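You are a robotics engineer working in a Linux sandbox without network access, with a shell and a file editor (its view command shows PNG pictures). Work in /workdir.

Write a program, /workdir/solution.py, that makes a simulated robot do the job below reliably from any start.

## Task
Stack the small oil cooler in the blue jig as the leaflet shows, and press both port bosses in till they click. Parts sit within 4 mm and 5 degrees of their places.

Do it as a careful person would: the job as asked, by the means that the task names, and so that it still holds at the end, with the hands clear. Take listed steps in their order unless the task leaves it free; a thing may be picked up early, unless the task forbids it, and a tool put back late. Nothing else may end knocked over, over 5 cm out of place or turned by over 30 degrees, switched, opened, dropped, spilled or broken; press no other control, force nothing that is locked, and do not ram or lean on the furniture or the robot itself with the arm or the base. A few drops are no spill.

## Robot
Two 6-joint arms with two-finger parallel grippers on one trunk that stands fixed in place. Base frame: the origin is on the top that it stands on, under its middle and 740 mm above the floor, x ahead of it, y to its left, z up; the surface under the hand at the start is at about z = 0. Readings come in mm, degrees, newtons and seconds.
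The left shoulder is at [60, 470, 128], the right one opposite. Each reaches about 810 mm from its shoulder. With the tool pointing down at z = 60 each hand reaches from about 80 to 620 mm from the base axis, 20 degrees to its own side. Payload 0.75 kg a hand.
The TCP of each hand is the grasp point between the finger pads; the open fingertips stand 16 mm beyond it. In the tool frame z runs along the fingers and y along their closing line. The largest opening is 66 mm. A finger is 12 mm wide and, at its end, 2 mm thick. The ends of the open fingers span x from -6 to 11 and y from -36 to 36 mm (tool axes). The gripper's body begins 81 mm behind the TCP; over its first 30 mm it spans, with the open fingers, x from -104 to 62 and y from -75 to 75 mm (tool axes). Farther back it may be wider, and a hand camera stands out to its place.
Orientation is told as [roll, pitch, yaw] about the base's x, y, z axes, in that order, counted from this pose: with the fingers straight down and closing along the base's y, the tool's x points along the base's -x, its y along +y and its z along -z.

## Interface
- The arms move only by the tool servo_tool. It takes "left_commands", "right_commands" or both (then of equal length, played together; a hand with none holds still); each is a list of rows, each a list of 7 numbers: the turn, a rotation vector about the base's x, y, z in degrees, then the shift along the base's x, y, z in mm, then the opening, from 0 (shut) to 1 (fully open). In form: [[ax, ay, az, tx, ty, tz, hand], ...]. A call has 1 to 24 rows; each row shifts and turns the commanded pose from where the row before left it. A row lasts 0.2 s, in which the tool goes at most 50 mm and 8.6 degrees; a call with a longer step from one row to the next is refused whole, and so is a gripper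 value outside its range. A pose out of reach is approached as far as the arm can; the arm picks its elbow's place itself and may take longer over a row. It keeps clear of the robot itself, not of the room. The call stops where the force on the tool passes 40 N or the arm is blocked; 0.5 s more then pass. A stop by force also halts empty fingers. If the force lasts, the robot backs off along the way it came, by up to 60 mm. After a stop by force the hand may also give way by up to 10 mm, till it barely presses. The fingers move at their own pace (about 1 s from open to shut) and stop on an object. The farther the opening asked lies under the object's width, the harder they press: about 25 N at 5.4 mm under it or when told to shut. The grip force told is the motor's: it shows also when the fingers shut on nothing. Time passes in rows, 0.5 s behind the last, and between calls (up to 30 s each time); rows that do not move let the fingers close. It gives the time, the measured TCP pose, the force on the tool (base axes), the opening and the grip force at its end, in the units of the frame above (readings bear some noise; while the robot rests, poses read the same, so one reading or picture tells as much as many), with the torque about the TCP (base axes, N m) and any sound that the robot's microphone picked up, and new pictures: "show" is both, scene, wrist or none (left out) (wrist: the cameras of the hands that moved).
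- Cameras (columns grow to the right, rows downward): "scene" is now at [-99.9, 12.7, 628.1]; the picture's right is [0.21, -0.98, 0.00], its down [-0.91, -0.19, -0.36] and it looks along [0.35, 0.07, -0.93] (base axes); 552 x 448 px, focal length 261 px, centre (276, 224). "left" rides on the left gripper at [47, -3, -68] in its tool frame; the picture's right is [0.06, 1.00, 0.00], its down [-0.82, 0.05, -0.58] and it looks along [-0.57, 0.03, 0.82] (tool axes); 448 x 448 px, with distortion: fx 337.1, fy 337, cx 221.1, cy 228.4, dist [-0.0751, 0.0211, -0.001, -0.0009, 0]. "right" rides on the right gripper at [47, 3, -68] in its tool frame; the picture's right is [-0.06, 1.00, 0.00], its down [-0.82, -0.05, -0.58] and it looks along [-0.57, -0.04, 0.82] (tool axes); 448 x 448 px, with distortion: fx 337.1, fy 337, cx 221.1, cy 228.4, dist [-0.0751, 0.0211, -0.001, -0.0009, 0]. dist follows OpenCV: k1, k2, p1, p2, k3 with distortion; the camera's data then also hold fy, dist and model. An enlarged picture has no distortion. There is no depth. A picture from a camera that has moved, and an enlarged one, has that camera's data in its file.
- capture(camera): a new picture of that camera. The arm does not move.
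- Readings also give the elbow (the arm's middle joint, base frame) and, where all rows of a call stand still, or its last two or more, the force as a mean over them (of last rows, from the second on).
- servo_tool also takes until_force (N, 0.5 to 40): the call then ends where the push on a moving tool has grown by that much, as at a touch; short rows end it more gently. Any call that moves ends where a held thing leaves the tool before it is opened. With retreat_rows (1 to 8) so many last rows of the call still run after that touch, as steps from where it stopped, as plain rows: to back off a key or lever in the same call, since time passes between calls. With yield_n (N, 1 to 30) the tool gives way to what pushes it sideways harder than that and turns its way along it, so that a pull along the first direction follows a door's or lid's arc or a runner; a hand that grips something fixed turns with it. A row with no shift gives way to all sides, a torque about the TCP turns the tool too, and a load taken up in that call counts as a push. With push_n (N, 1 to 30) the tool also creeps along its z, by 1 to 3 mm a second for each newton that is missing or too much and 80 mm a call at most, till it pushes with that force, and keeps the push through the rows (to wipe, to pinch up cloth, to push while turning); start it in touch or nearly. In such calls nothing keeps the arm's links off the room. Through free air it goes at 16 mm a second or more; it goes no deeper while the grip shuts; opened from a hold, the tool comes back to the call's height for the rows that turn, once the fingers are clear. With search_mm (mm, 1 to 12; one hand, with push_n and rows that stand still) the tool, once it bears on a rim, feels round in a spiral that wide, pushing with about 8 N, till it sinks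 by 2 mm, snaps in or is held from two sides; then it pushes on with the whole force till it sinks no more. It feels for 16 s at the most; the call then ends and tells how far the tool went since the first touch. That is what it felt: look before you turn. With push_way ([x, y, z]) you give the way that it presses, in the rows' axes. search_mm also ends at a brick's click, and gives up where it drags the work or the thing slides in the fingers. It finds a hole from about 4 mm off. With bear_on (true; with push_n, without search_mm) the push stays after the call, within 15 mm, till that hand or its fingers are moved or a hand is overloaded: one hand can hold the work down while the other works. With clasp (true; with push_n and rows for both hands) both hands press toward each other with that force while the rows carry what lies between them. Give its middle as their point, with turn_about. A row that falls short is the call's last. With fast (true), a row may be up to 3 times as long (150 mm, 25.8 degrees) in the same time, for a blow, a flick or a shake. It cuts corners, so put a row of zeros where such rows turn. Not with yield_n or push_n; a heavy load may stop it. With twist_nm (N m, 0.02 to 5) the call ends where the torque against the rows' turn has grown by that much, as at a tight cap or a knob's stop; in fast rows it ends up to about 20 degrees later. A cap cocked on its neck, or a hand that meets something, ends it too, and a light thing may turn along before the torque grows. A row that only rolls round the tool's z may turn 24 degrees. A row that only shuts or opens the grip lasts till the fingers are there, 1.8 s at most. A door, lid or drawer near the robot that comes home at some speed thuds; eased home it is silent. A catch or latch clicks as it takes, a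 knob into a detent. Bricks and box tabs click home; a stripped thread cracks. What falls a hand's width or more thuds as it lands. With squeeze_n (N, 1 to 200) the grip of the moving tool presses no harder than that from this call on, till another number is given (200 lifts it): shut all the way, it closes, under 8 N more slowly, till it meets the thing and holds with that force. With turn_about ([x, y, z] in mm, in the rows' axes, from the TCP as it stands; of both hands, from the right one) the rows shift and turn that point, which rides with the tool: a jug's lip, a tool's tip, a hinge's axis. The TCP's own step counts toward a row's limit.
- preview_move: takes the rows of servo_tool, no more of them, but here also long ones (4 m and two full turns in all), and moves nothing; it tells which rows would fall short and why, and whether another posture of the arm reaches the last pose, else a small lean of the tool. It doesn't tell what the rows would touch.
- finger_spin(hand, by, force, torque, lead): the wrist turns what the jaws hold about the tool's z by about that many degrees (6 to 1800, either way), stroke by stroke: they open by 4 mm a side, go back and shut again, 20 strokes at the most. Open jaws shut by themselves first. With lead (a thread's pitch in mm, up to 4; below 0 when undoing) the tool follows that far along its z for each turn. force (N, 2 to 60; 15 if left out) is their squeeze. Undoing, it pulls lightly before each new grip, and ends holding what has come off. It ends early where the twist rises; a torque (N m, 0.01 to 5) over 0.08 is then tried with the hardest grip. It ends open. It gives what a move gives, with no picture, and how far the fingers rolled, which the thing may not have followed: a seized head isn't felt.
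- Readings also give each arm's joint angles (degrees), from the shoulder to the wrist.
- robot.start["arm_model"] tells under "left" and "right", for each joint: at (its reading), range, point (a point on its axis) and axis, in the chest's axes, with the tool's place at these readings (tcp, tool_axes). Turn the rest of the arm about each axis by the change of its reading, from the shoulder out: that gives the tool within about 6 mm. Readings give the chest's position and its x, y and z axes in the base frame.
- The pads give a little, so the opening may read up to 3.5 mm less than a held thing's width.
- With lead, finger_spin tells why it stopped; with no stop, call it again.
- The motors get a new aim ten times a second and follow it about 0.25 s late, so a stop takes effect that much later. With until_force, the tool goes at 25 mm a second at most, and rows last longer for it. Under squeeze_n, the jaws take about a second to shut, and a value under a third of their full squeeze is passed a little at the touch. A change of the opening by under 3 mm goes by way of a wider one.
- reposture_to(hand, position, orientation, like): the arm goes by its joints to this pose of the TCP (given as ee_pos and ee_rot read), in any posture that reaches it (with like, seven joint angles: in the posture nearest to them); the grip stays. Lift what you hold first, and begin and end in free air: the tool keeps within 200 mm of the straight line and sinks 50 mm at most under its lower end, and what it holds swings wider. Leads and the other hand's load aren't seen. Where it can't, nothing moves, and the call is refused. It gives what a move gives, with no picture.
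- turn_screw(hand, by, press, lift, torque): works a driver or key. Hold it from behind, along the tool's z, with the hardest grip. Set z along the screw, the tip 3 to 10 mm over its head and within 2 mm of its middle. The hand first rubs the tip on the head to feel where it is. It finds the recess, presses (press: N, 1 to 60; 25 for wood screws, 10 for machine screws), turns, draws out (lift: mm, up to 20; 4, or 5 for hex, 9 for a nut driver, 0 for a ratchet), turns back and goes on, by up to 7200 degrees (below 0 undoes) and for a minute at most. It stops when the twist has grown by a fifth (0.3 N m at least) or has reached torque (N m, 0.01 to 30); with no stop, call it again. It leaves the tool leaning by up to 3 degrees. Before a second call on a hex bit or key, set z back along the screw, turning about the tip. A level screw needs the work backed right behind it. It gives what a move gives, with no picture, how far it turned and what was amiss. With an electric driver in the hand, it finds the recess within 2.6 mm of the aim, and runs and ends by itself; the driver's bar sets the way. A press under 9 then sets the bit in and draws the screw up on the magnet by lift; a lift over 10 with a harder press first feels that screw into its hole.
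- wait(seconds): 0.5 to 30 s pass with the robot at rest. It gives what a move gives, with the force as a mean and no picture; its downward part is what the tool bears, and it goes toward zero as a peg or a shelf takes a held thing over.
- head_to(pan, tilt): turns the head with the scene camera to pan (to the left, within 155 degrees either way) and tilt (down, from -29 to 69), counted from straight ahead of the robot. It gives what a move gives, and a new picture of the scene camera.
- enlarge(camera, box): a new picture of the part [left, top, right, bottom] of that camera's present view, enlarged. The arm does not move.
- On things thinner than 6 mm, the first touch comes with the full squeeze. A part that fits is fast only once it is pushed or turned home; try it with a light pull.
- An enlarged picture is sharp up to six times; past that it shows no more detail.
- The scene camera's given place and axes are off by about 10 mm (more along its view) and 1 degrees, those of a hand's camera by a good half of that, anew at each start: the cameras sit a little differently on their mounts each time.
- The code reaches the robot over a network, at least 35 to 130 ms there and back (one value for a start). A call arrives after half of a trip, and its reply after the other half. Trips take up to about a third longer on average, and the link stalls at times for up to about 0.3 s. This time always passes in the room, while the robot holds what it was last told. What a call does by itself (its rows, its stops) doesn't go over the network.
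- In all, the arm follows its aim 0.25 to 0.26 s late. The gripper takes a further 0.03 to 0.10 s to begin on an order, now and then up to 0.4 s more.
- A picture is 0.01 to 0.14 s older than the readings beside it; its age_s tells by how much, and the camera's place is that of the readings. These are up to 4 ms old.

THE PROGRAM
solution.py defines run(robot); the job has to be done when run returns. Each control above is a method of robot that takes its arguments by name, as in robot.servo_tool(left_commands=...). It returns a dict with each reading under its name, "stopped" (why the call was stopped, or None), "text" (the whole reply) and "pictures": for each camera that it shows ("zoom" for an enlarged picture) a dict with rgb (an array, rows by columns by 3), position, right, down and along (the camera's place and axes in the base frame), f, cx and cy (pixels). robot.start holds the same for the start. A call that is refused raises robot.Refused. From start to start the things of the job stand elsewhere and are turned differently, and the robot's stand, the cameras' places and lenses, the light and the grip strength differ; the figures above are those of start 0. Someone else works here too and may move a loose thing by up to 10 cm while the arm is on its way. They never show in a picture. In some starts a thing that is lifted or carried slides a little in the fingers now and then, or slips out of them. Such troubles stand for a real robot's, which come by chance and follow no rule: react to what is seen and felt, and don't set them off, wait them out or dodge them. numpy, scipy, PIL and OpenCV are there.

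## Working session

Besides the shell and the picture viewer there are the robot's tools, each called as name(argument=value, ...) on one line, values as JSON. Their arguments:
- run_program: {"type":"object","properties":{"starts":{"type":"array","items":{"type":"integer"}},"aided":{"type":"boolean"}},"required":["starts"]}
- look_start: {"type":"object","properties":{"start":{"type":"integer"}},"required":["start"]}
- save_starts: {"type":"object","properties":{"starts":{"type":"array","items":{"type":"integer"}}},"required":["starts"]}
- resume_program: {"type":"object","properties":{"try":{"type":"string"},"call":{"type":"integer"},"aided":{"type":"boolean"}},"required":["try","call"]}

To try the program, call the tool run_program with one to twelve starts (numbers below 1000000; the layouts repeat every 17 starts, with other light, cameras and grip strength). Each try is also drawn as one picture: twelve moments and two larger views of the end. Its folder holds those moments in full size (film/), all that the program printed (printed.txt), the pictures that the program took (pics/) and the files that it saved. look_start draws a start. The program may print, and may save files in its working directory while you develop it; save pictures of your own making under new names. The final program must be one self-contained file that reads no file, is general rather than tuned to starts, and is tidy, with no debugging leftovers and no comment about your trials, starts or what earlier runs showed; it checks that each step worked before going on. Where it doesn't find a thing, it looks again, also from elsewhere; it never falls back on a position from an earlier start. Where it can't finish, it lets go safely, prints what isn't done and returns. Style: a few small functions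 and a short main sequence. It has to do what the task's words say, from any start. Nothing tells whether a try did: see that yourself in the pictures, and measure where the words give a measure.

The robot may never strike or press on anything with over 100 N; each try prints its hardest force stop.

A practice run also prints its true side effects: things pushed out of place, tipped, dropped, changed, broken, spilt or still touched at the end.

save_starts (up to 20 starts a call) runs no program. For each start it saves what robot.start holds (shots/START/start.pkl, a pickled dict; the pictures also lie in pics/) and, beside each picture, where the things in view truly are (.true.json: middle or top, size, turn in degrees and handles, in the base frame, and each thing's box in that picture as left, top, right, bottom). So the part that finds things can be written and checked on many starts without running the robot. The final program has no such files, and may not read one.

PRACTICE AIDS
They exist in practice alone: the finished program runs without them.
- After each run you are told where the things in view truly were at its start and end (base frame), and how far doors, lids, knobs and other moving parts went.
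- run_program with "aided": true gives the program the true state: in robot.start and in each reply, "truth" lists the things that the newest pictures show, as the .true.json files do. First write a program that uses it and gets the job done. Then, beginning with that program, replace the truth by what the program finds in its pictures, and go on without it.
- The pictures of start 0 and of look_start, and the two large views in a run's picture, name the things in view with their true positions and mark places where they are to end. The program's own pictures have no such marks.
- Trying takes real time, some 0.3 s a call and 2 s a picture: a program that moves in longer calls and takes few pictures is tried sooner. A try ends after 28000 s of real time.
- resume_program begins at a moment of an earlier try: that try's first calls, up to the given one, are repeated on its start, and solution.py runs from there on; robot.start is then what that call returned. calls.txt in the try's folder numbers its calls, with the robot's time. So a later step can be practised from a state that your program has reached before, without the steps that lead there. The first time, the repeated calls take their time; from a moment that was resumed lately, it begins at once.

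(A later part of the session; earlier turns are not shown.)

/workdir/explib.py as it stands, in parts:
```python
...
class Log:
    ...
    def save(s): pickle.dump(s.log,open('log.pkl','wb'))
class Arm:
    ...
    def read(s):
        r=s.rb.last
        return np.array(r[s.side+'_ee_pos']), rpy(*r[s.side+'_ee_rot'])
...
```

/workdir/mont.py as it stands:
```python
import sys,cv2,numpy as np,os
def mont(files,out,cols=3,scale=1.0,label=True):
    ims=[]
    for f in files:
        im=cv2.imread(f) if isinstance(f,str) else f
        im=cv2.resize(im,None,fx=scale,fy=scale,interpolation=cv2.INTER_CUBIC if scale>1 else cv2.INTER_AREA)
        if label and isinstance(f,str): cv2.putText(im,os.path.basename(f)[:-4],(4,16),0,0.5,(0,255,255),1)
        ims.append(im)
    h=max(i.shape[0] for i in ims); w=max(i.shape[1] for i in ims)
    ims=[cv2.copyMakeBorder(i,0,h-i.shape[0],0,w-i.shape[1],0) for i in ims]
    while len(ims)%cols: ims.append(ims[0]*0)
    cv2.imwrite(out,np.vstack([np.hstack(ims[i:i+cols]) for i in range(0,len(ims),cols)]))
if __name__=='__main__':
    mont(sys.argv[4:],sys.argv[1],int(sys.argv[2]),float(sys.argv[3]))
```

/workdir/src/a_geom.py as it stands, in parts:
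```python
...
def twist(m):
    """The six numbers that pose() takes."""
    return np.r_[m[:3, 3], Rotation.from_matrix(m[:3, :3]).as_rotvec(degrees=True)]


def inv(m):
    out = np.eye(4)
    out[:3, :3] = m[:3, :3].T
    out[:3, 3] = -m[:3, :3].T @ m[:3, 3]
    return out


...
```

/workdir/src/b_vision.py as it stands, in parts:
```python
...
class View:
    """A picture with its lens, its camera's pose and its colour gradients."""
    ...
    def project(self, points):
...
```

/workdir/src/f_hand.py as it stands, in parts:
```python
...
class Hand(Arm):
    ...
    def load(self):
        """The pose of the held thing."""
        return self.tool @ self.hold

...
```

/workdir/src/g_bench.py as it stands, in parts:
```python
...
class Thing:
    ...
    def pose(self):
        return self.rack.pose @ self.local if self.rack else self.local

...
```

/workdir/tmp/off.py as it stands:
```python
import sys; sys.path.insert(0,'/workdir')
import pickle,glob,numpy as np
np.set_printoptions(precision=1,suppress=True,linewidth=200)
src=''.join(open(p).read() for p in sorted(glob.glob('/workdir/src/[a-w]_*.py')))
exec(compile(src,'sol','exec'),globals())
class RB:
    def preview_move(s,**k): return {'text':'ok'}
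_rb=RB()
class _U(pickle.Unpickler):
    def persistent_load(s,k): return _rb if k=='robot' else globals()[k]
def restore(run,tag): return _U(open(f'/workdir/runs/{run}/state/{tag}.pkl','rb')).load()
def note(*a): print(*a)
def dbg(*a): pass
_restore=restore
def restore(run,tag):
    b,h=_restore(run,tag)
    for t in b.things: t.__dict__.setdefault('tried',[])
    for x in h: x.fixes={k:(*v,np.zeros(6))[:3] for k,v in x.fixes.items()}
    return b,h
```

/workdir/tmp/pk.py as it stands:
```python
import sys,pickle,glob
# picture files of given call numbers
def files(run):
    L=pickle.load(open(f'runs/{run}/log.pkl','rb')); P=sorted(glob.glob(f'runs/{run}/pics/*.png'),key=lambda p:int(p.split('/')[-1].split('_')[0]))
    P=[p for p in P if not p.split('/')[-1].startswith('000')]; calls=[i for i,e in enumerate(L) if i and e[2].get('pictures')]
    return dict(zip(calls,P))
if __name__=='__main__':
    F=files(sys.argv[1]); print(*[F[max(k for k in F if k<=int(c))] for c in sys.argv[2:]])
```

View /workdir/runs/039_start51/pics/816_zoom.png

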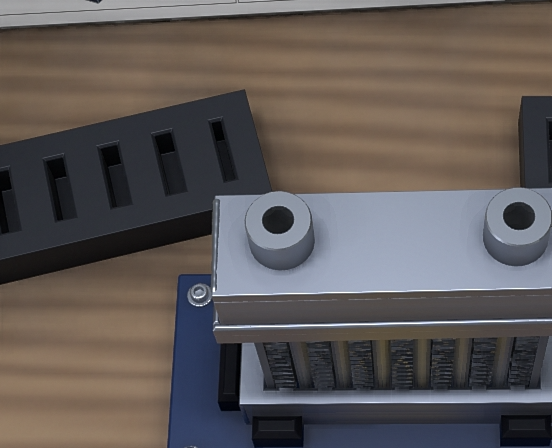

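```bash
cd /workdir && cat > tmp/bs.py <<'E'
import re,glob,sys,collections
S=collections.defaultdict(list)
for f in sorted(sum([glob.glob(f'/workdir/runs/{r}_start*/log.txt') for r in sys.argv[1:]],[])):
    cur=None
    for l in open(f):
        m=re.match(r'\d+ == (boss \d) (\w+) (-?[\d.]+) \[.*\] (-?\d+) (\d+)',l)
        if m: cur=[float(m[3]),0,f.split('/')[-2],None,None]; continue
        if ' == ' in l: cur=None
        if cur:
            if ' first t' in l: cur[1]+=1
            m=re.match(r'\d+ lowered (-?[\d.]+) .*F \[.*, (-?[\d.]+)\] err \[\s*(\S+)\s+(\S+)\s+(\S+).*snap',l)
            if m and cur[3] is None: cur[3]=m[1]; cur[4]=m[5]
            if ' placed ' in l or 'trouble' in l: S[cur[0]].append(f"{cur[1]}{'!' if 'trouble' in l else ''}@{cur[3]}"); cur=None
for k in sorted(S): print(k,*S[k])
E
python3 tmp/bs.py 033 034 036 039; ls runs | sed 's/_start.*//' | uniq -c | tail -12 | tr '\n' ' '
cat > tmp/jg.py <<'E'
import re,glob,sys,numpy as np
exec(open('/workdir/tmp/off.py').read())
for f in sorted(sum([glob.glob(f'/workdir/runs/{r}_start*/state/0.pkl') for r in sys.argv[1:]],[])):
    run=f.split('/')[-3]; b,h=restore(run,0); p=b.jig.pose[:2,3]
    true=np.array([min((120,170),key=lambda v:abs(v-p[0])),round(p[1]/50)*50])
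    cam=b.whole.camera; raw=inv(b.levelling)@cam
    sh=[x.fixes[b.jig][0] for x in h]
    print(run,'err',p-true,'cam moved',(cam-raw)[:3,3],twist(b.levelling)[3:],'err about cam',(p-true-(cam-raw)[:2,3]),'shifts',*sh,'err by hands',p-true-np.mean(sh,0)[:2])
E
python3 tmp/jg.py 036 039
```

```text
-20.0 0!@None 0!@None 0!@None 0!@None 0!@None 1@0 4@-9 4@-13 1@0 4@0
-10.0 0!@None 1@0 1@0 1@0 1@0 1@2.5 1@0 1@0 1@0 2@-13 1@0
-0.0 12!@None 12!@None 12!@None 12!@None 1@0 1@-5 1@-5 4@-5 1@0 1@0 1@2.5 1@0 1@0 1@0 2@-13 1@0 1@0 1@0 1@0
10.0 1@2.5 1@0 1@0 1@0 1@0 1@0 0!@None 1@2.5 1@-5 1@0 1@0 1@0 1@2.5 1@-5 1@-5 1@0 0!@None
20.0 1@-5 1@0 1@2.5 1@0
30.0 0!@None 1@0
      6 028       2 029       4 030       8 031       6 032       6 033       4 034       4 035      12 036       3 037       2 038      12 039 036_start34 err [  4.6 -11.1] cam moved [ 7.1 -5.9  5.3] [ 0.5  0.6 -0. ] err about cam [-2.4 -5.2] shifts [ 8.7 -7.8  1.5] [  4.8 -13.9   1.4] err by hands [-2.1 -0.2]
036_start35 err [-4.2  2.1] cam moved [-2.8 -2.6 -2.3] [ 0.2 -0.3  0. ] err about cam [-1.4  4.7] shifts [2.9 4.7 1.6] [-8.5 -0.4 -0.7] err by hands [-1.4 -0.1]
036_start36 err [-2.7  0.3] cam moved [-2.1 -1.  10. ] [ 0.1 -0.2  0. ] err about cam [-0.6  1.3] shifts [10.4  6.   2.3] [-3.  -4.6  1.4] err by hands [-6.5 -0.4]
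036_start37 err [ -0.  -22.8] cam moved [-3.3 -5.2 13.1] [ 0.5 -0.3  0. ] err about cam [  3.2 -17.7] shifts [-13.1 -26.1  -2.7] [-13.9 -17.1  -3.4] err by hands [13.4 -1.2]
036_start38 err [-6.2  6.1] cam moved [-3.   4.4  3.2] [-0.4 -0.3 -0. ] err about cam [-3.2  1.7] shifts [-8.5  3.9 -0.3] [-6.4 -1.7  1.7] err by hands [1.2 5. ]
036_start39 err [17.   4.8] cam moved [ 1.3  6.5 15.1] [-0.6  0.1  0. ] err about cam [15.7 -1.7] shifts [25.8  7.8 -1.2] [ 5.9  8.2 -2.9] err by hands [ 1.1 -3.2]
036_start40 err [ 3.  -1.7] cam moved [-6.3 -2.3 10.2] [ 0.2 -0.6  0. ] err about cam [9.4 0.6] shifts [ 6.5 -2.  -0.1] [-13.7   0.7  -4.9] err by hands [ 6.7 -1.1]
036_start41 err [-9.5 -1.4] cam moved [ 0.2 -2.4 -3.6] [ 0.2  0.  -0. ] err about cam [-9.7  1. ] shifts [-16.1  -1.7  -0.8] [-11.6  -2.3  -0.1] err by hands [4.3 0.6]
036_start42 err [ 4.6 -0.3] cam moved [-3.4  5.6  3.7] [-0.5 -0.3 -0. ] err about cam [ 8.  -5.8] shifts [ 4.8 -0.8 -4.2] [ 1.2  2.7 -3.2] err by hands [ 1.6 -1.3]
036_start43 err [10.1 13.9] cam moved [ 3.3  5.1 11.1] [-0.5  0.3  0. ] err about cam [6.8 8.8] shifts [10.5 15.6 -2.7] [ 5.1 13.5 -1.9] err by hands [ 2.3 -0.7]
036_start44 err [11.1  5.9] cam moved [-1.9  8.  12.8] [-0.7 -0.2 -0. ] err about cam [13.1 -2. ] shifts [10.4  6.1  0.4] [16.3  0.8 -1.7] err by hands [-2.2  2.5]
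036_start45 err [ 4.8 -2.1] cam moved [-3.4  2.7  8.1] [-0.2 -0.3 -0. ] err about cam [ 8.2 -4.8] shifts [-0.6  1.   3. ] [12.7 -8.3  2. ] err by hands [-1.3  1.5]
039_start46 err [-7.5  1.9] cam moved [  4.5   0.5 -24.2] [-0.   0.4  0. ] err about cam [-11.9   1.4] shifts [-4.1  0.6 -2.9] [ 6.4 -9.7  3. ] err by hands [-8.6  6.5]
039_start47 err [-6.  -1.1] cam moved [ 8.6 -5.2  3.8] [ 0.5  0.8 -0. ] err about cam [-14.6   4.2] shifts [1.2 0.9 1.1] [-18.8   0.3  -0.5] err by hands [ 2.8 -1.6]
039_start48 err [-16.   -1.1] cam moved [-11.4   7.1 -20.5] [-0.7 -1.1 -0. ] err about cam [-4.6 -8.2] shifts [-16.7   0.5   1.8] [-12.3  -8.2   0.8] err by hands [-1.5  2.7]
039_start49 err [ 3.5 -0.3] cam moved [ 3.9  1.5 11.8] [-0.1  0.4  0. ] err about cam [-0.5 -1.8] shifts [ 3.2 -3.4 -0.1] [ 2.6 -1.8  1.4] err by hands [0.6 2.3]
039_start50 err [ 3.7 -4.2] cam moved [ 8.   2.7 -0.5] [-0.3  0.7  0. ] err about cam [-4.3 -6.9] shifts [ 4.7 -4.  -2.1] [ 6.7 -6.1 -0.1] err by hands [-2.   0.9]
039_start51 err [-5.  -6.8] cam moved [ 3.2 -6.7  8. ] [ 0.6  0.3 -0. ] err about cam [-8.2 -0.1] shifts [-2.6 -2.8  1.8] [-5.2 -8.7  1.3] err by hands [-1.1 -1. ]
039_start52 err [15.5 10.9] cam moved [13.9 -0.8  7.6] [ 0.1  1.3 -0. ] err about cam [ 1.5 11.7] shifts [23.4 12.5  1.1] [12.   6.4  0.2] err by hands [-2.2  1.5]
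039_start53 err [-5.9 15. ] cam moved [1.4 3.5 5.9] [-0.3  0.1  0. ] err about cam [-7.3 11.5] shifts [ 1.1 20.7  2.3] [-5.   9.7  1.5] err by hands [-3.9 -0.2]
039_start54 err [-6.   7.3] cam moved [ 3.4 -0.1 -0.9] [ 0.   0.3 -0. ] err about cam [-9.4  7.5] shifts [-18.4   3.8  -2.5] [-17.3  13.   -3.2] err by hands [11.9 -1.1]
039_start55 err [-2.6  6.1] cam moved [ -1.3   5.2 -10.7] [-0.5 -0.1 -0. ] err about cam [-1.4  0.9] shifts [-6.7  8.2 -1. ] [-5.9 -2.   3.2] err by hands [3.7 3.1]
039_start56 err [ 19.4 -11.9] cam moved [ 14.6 -11.9  17.6] [ 1.1  1.3 -0. ] err about cam [ 4.8 -0. ] shifts [29.6 -9.7 -1.5] [ 7.  -5.  -3.1] err by hands [ 1.1 -4.5]
039_start57 err [-21.3   5.5] cam moved [-6.6 -4.8 -5. ] [ 0.4 -0.6  0. ] err about cam [-14.7  10.2] shifts [-15.5   5.8  -0.6] [-39.7   9.2  -4.1] err by hands [ 6.3 -2. ]
```

```bash
cd /workdir && ls runs/039_start57/pics | head -20 | tr '\n' ' '; python3 mont.py tmp/a.png 2 1.3 $(python3 tmp/pk.py 039_start57 8 9 10) 2>&1; python3 - <<'E'
import pickle
L=pickle.load(open('/workdir/runs/039_start57/log.pkl','rb'))
print([ (i,L[i][0]) for i in range(0,16)])
E
```

```text
000_left.json 000_left.png 000_right.json 000_right.png 000_scene.json 000_scene.png 003_left.json 003_left.png 007_right.json 007_right.png 008_scene.json 008_scene.png 009_zoom.json 009_zoom.png 010_zoom.json 010_zoom.png 011_zoom.json 011_zoom.png 019_left.json 019_left.png [(0, 'start'), (1, 'preview_move'), (2, 'servo_tool'), (3, 'capture'), (4, 'preview_move'), (5, 'servo_tool'), (6, 'capture'), (7, 'head_to'), (8, 'enlarge'), (9, 'enlarge'), (10, 'enlarge'), (11, 'preview_move'), (12, 'preview_move'), (13, 'servo_tool'), (14, 'servo_tool'), (15, 'capture')]
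```

View /workdir/tmp/a.png

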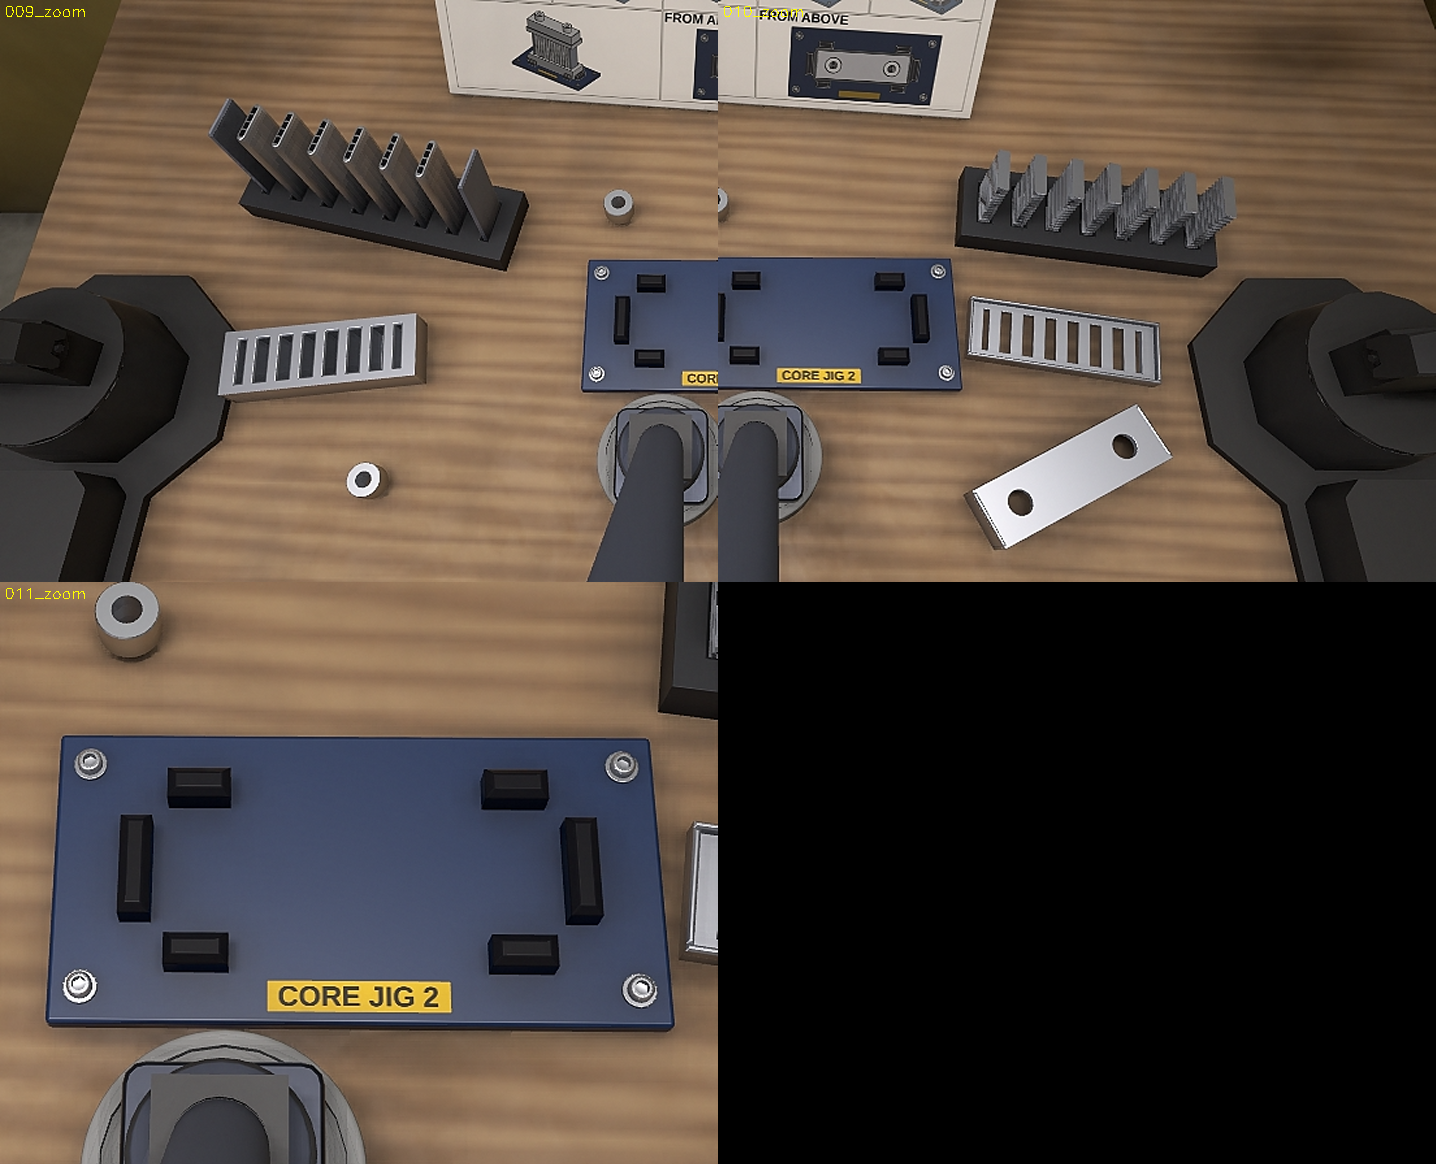

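```bash
cd /workdir && cat tmp/pk.py; cat > tmp/ft.py <<'E'
exec(open('/workdir/tmp/off.py').read())
import json,subprocess
from PIL import Image
def pics(run):
    L=pickle.load(open(f'/workdir/runs/{run}/log.pkl','rb'))
    i=[k for k,l in enumerate(L) if l[0]=='head_to'][0]
    files=subprocess.check_output(['python3','/workdir/tmp/pk.py',run,*map(str,range(i,i+4))],cwd='/workdir').decode().split()
    out=[]
    for k,f in zip(range(i,i+4),files):
        p=dict(list(L[k][2]['pictures'].values())[0]); p['rgb']=np.array(Image.open('/workdir/'+f).convert('RGB')); out.append(p)
    return out
def truecam(run):
    b,h=restore(run,0); p=b.jig.pose[:2,3]
    true=pose(min((120,170),key=lambda v:abs(v-p[0])),round(p[1]/50)*50,0,rz=-90)
    return true@inv(b.jig.pose)@b.levelling,true
RUNS=sorted(f.split('/')[-3] for r in ('036','039') for f in glob.glob(f'/workdir/runs/{r}_start*/state/0.pkl'))
if __name__=='__main__':
    acc={}
    for run in RUNS:
        P=pics(run); lev,_=truecam(run)
        for name,k,c,z in (('L',1,(60,400),10),('R',2,(60,-400),10),('T',0,(0,0),5)):
            v=View(P[k] if name!='T' else P[1]); v.camera=lev@v.camera
            if name=='T':
                v2=View(P[2]); v2.camera=lev@v2.camera
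            x,y=np.meshgrid(c[0]+np.arange(150,-150,-0.5),c[1]+np.arange(100,-100,-0.5),indexing='ij')
            pts=np.dstack([x,y,0*x+z]); im=cv2.remap(v.rgb,v.project(pts).astype('f4'),None,cv2.INTER_LINEAR)
            if name=='T':
                im2=cv2.remap(v2.rgb,v2.project(pts).astype('f4'),None,cv2.INTER_LINEAR); im[:,200:]=im2[:,200:]
            acc.setdefault(name,[]).append(im)
    im=np.hstack([np.median(acc[k],0) for k in 'LTR']).astype('u1')
    im=(255*(im/255.)**0.7).astype('u1')
    for i in range(0,600,100): im[i,::4]=(255,255,0)
    for j in range(0,1200,100): im[::4,j]=(255,255,0)
    Image.fromarray(im).save('/workdir/tmp/a.png')
E
python3 tmp/ft.py
```

```text
import sys,pickle,glob
# picture files of given call numbers
def files(run):
    L=pickle.load(open(f'runs/{run}/log.pkl','rb')); P=sorted(glob.glob(f'runs/{run}/pics/*.png'),key=lambda p:int(p.split('/')[-1].split('_')[0]))
    P=[p for p in P if not p.split('/')[-1].startswith('000')]; calls=[i for i,e in enumerate(L) if i and e[2].get('pictures')]
    return dict(zip(calls,P))
if __name__=='__main__':
    F=files(sys.argv[1]); print(*[F[max(k for k in F if k<=int(c))] for c in sys.argv[2:]])
```

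View /workdir/tmp/a.png

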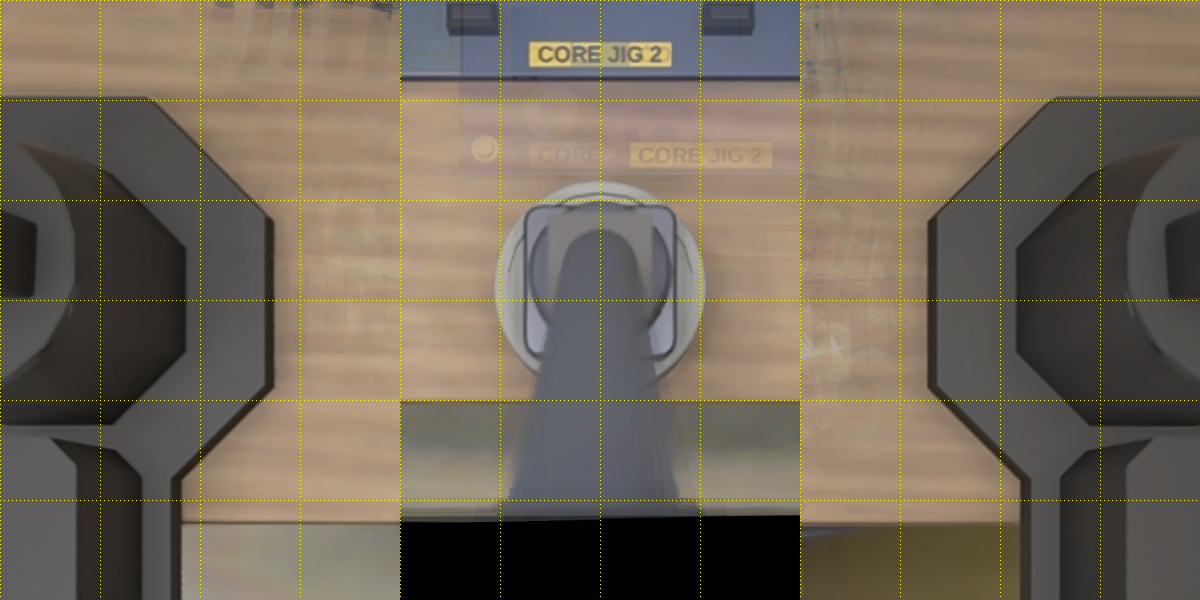

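```bash
cd /workdir && for r in 039_start52 039_start55; do echo $r; grep -v scan runs/$r/log.txt | awk '/== boss . left -20/{p=1} p&&/placed/{print;exit} p' | grep -v "fit_group\|visit" | cut -c1-150 | sed 's/ fix .*//; s/ t [0-9.]* gap [0-9.]*//' ; done; grep -h "jig\[" runs/039_start5[125]/log.txt | sed 's/.*\(boss 1[^t]*\).*/\1/'
```

```text
039_start52
702 == boss 2 left -20.0 [ 0.  0. 17.] 0 260 195.99976755811275
714 gripped F [0.5, -1.0, 0.9]
716 lifted F [0.5, 2.3, -3.4]
717   fit221 see_held 0.86 [ 0.5 -1.  -3.   0.1 -0.7  0. ] [0.3 0.3 1.2 1.  1.8 1. ]
719 over F [-1.4, 5.2, -2.0] err [-0.7  2.9  5.6  0.3 -1.3  0.5]
720   fit222 see_held 0.84 [ 0.4 -0.1 -1.1 -0.   0.3 -0. ] [0.3 0.2 0.8 0.5 1.  0.5]
724   fit223 see_held 0.8 [ 0.2  0.1 -0.9 -0.   0.2 -0. ] [0.3 0.2 0.8 0.5 1.  0.5]
724 first F [-1.3, 3.8, -2.5] err [22.6 -0.4 -3.9 -0.   0.2  0.2]
728   fit225 see_held 0.84 [ 0.2  0.1 -0.6  0.  -0.1  0. ] [0.3 0.2 0.8 0.5 1.  0.5]
728 hover F [1.0, -1.3, 0.8] err [-0.2  0.7 -0.6  0.2 -0.1 -0.2]
729 lowered 2.5 F [0.8, -0.8, 2.1] err [-0.9 -0.4  8.5 -0.8 -0.1 -0.2]
730 lowered 2.5 F [2.3, -2.4, 10.2] err [-0.  -0.8  8.  -0.8 -0.1  0.1]
731 lowered 2.5 F [1.9, -0.6, 8.3] err [ 0.7 -0.6  7.6 -0.8 -0.1  0.1]
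734   fit227 see_held 0.8 [ 0.2  0.1 -1.2  0.  -0.9  0. ] [0.3 0.2 1.1 0.5 2.2 0.5]
734 first F [0.4, -0.2, -1.0] err [22.8  1.3 -3.  -0.  -0.7 -0.8]
738   fit229 see_held 0.85 [ 0.   0.  -0.4  0.  -0.1 -0. ] [0.3 0.2 0.8 0.5 0.9 0.5]
738 hover F [-0.7, 1.0, -0.5] err [ 0.6  0.5  0.6 -0.1 -0.3  0. ]
739 lowered 2.5 F [1.5, -2.5, 6.2] err [-0.9 -0.6  5.3 -0.4  0.2  0. ]
740 lowered 0 F [0.5, 0.3, 7.5] err [-0.6 -0.5  4.9 -0.6  0.3 -0.3]
741 lowered -5 F [3.7, -5.5, 15.0] err [ 0.6 -1.8  2.9 -1.1 -0.1  0. ]
742 lowered -9 F [5.5, -6.1, 17.3] err [ 0.9 -1.7  2.2 -1.7 -0.2 -0.1]
743 lowered -13 F [3.1, 0.5, 15.1] err [ 0.5 -0.7  1.9 -2.1 -0.4  0.3]
746   fit231 see_held 0.53 [ 1.1  0.1 -0.2  0.  -1.9  0. ] [0.3 0.3 1.3 0.5 2.2 0.5]
746   fit232 see_held 0.77 [ 1.1  0.2 -0.4 -0.2 11.6 -5.3] [0.6 0.4 1.3 1.  3.  5.8]
746 first F [-0.3, 0.1, 0.3] err [17.7  1.  -1.4 -0.1 11.8 -6.4]
751   fit234 see_held 0.68 [-0.2  0.   0.1 -0.   0.1 -0. ] [0.4 0.2 0.8 0.5 1.  0.5]
751 hover F [0.3, -3.7, 1.0] err [ 0.1 -0.3  0.2  0.1  0.2 -0. ]
752 lowered 2.5 F [2.1, -6.8, 5.0] err [ 0.4 -1.2  3.9 -0.2 -0.2  0.1]
753 lowered 0 F [1.7, -3.2, 7.3] err [ 0.4 -1.5  3.4 -0.7 -0.1 -0.1]
754 lowered -5 F [2.6, -2.4, 10.1] err [ 2.  -1.1  1.3 -0.9 -0.5  0.3]
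755 lowered -9 F [2.7, -2.2, 14.4] err [ 2.1 -1.6  1.  -1.6 -0.7  0.3]
756 lowered -13 F [3.8, -2.1, 15.5] err [ 3.5 -2.7  0.7 -1.9 -1.   0.3]
759   fit236 see_held 0.64 [ 1.4  0.1 -0.1  0.   5.8  0. ] [0.7 0.2 1.  0.5 2.3 0.5]
759   fit237 see_held 0.83 [ 0.8 -0.   2.1 -0.2 17.3 -1.4] [0.8 0.5 1.  0.9 1.9 6.5]
759 first F [-0.1, -0.1, 0.0] err [16.3 -0.4  4.7 -0.7 17.2 -1.8]
762   fit239 see_held 0.81 [-0.2  0.  -0.  -0.   0.5  0. ] [0.5 0.2 0.7 0.5 0.9 0.5]
762 hover F [0.5, -4.1, -0.8] err [-0.8  0.1  0.6 -0.3  0.5 -0.1]
763 lowered 2.5 F [-0.1, -1.5, 4.9] err [-0.9 -1.1  5.6 -0.  -0.3 -0.1]
764 lowered 2.5 F [1.0, -3.6, 4.1] err [-0.2 -0.7  5.8 -0.4 -0.1 -0.1]
765 lowered 2.5 F [0.7, -2.8, 9.5] err [ 1.2 -1.1  5.2 -0.5 -0.2 -0.2]
766 lowered 0 F [0.4, 0.0, 7.6] err [ 0.9 -1.3  4.5 -0.6 -0.4  0.2]
767 lowered -5 F [1.6, -1.4, 11.0] err [ 2.9 -1.2  2.5 -0.8 -0.7 -0.1]
768 lowered -9 F [1.9, -2.0, 14.9] err [ 3.9 -0.8  1.7 -1.2 -1.2  0.2]
769 !! heard: snap
769 lowered -13 F [0.1, 2.7, 9.5] err [ 0.9 -1.5 -2.1 -1.3 -1.  -0.3]
774   fit241 shows 0.9 [-3.1  0.6 -0.1 -0.  -0.2  0. ] [0.6 0.4 0.5 0.5 0.9 1. ]
774 boss 2 placed 1 [-3.1  0.6 -0.1 -0.  -0.2  0. ]
039_start55
713 == boss 2 left -20.0 [ 0.  0. 17.] 0 340 177.9997280129235
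726 gripped F [-1.1, 1.2, 0.6]
727 lifted F [-5.1, 3.4, -1.3]
728   fit249 see_held 0.9 [-0.4  0.8 -1.9 -0.1  0.  -0. ] [0.3 0.3 1.1 1.  2.5 1. ]
731 over F [-2.1, 9.6, -4.6] err [-0.5 -0.7 -0.3 -1.5 -1.5  0.5]
732   fit250 see_held 0.87 [ 0.1  0.  -0.2 -0.   0.  -0. ] [0.2 0.2 0.8 0.5 1.  0.5]
735   fit251 see_held 0.88 [ 0.1 -0.  -0.2 -0.   0.   0. ] [0.2 0.2 0.8 0.5 1.  0.5]
735 first F [1.3, -6.6, 1.0] err [22.4 -4.2 -2.9 -1.1 -0.8  0.4]
742   fit253 see_held 0.87 [-0.   0.  -0.1 -0.  -0.   0. ] [0.2 0.2 0.8 0.5 1.  0.5]
742 hover F [-2.0, 7.8, -4.3] err [ 0.1 -0.   1.6  0.  -0.1 -0. ]
743 lowered 2.5 F [-1.7, 3.3, -0.8] err [-1.2 -0.6  8.4 -0.2  1.1  0.1]
744 lowered 2.5 F [-1.5, 7.0, 0.6] err [-1.  -0.8  8.4 -0.3  0.8  0. ]
745 lowered 2.5 F [-1.0, 4.6, 0.1] err [-0.5 -1.1  8.4 -0.2  0.7  0.1]
748   fit255 see_held 0.88 [ 0.  -0.  -0.1 -0.  -0.   0. ] [0.3 0.2 1.  0.5 2.9 0.5]
748 first F [-0.5, 1.5, -3.2] err [22.1 -0.3 -4.1  0.6 -0.4 -0. ]
754   fit257 see_held 0.87 [-0.  0. -0. -0. -0. -0.] [0.2 0.2 0.8 0.5 1.  0.5]
754 hover F [0.0, 1.5, -2.1] err [ 0.5 -0.  -1.2 -0.   0.1  0. ]
755 lowered 2.5 F [1.3, -5.1, 6.6] err [-2.2 -0.9  7.6 -0.2  1.   0.1]
756 lowered 2.5 F [-0.7, 3.7, -0.9] err [ 0.2 -0.7  8.2 -0.3  0.4  0. ]
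757 lowered 2.5 F [0.2, 5.9, -1.7] err [-1.2 -1.7  8.8 -0.5  0.9  0.1]
760   fit259 see_held 0.88 [ 0. -0. -0. -0. -0.  0.] [0.3 0.2 1.  0.5 2.9 0.5]
760 first F [-0.3, 2.6, -3.3] err [22.2  1.5 -0.   0.1  0.   0.2]
764   fit261 see_held 0.87 [-0. -0. -0. -0. -0.  0.] [0.2 0.2 0.8 0.5 1.  0.5]
764 hover F [0.7, -2.6, 1.3] err [-0.3 -0.9  1.2 -0.2  0.2 -0.2]
765 lowered 2.5 F [0.2, 0.4, 1.5] err [-1.9 -0.2  8.  -0.1  0.9  0.1]
766 lowered 2.5 F [-0.1, 1.7, 3.7] err [-0.5  0.1  7.9 -0.   0.7  0.2]
767 lowered 2.5 F [-1.2, 7.7, -0.3] err [ 0.1  0.   7.9 -0.   0.5  0.2]
770   fit263 see_held 0.88 [ 0. -0. -0. -0. -0.  0.] [0.3 0.2 1.  0.5 2.9 0.5]
770 first F [2.1, -8.5, 2.4] err [20.5  1.  -3.   0.4  0.   0.2]
775   fit265 see_held 0.87 [-0.  0.  0. -0. -0. -0.] [0.2 0.2 0.8 0.5 1.  0.5]
775 hover F [0.3, -1.0, -0.6] err [ 0.6 -0.  -0.3 -0.1 -0.4 -0.2]
776 lowered 2.5 F [1.7, -10.7, 4.9] err [-0.9 -0.2  3.2 -0.1  0.5  0.3]
777 !! heard: snap
777 lowered 0 F [-1.3, 7.8, -2.5] err [ 0.8  0.7  2.3 -0.1  0.2  0.2]
782   fit267 shows 0.87 [-0.7  0.3  0.  -0.  -0.  -0. ] [0.4 0.4 0.5 0.5 0.9 1. ]
782 boss 2 placed 1 [-0.7  0.3  0.  -0.  -0.  -0. ]
boss 1[197. 484.  -0.] boss 2[ 13. 120.  -0.] 
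boss 1[220. 182.  -0.] boss 2[119. 357.  -0.] 
boss 1[-23. 101.  -0.] boss 2[378. 166.  -0.] 
```

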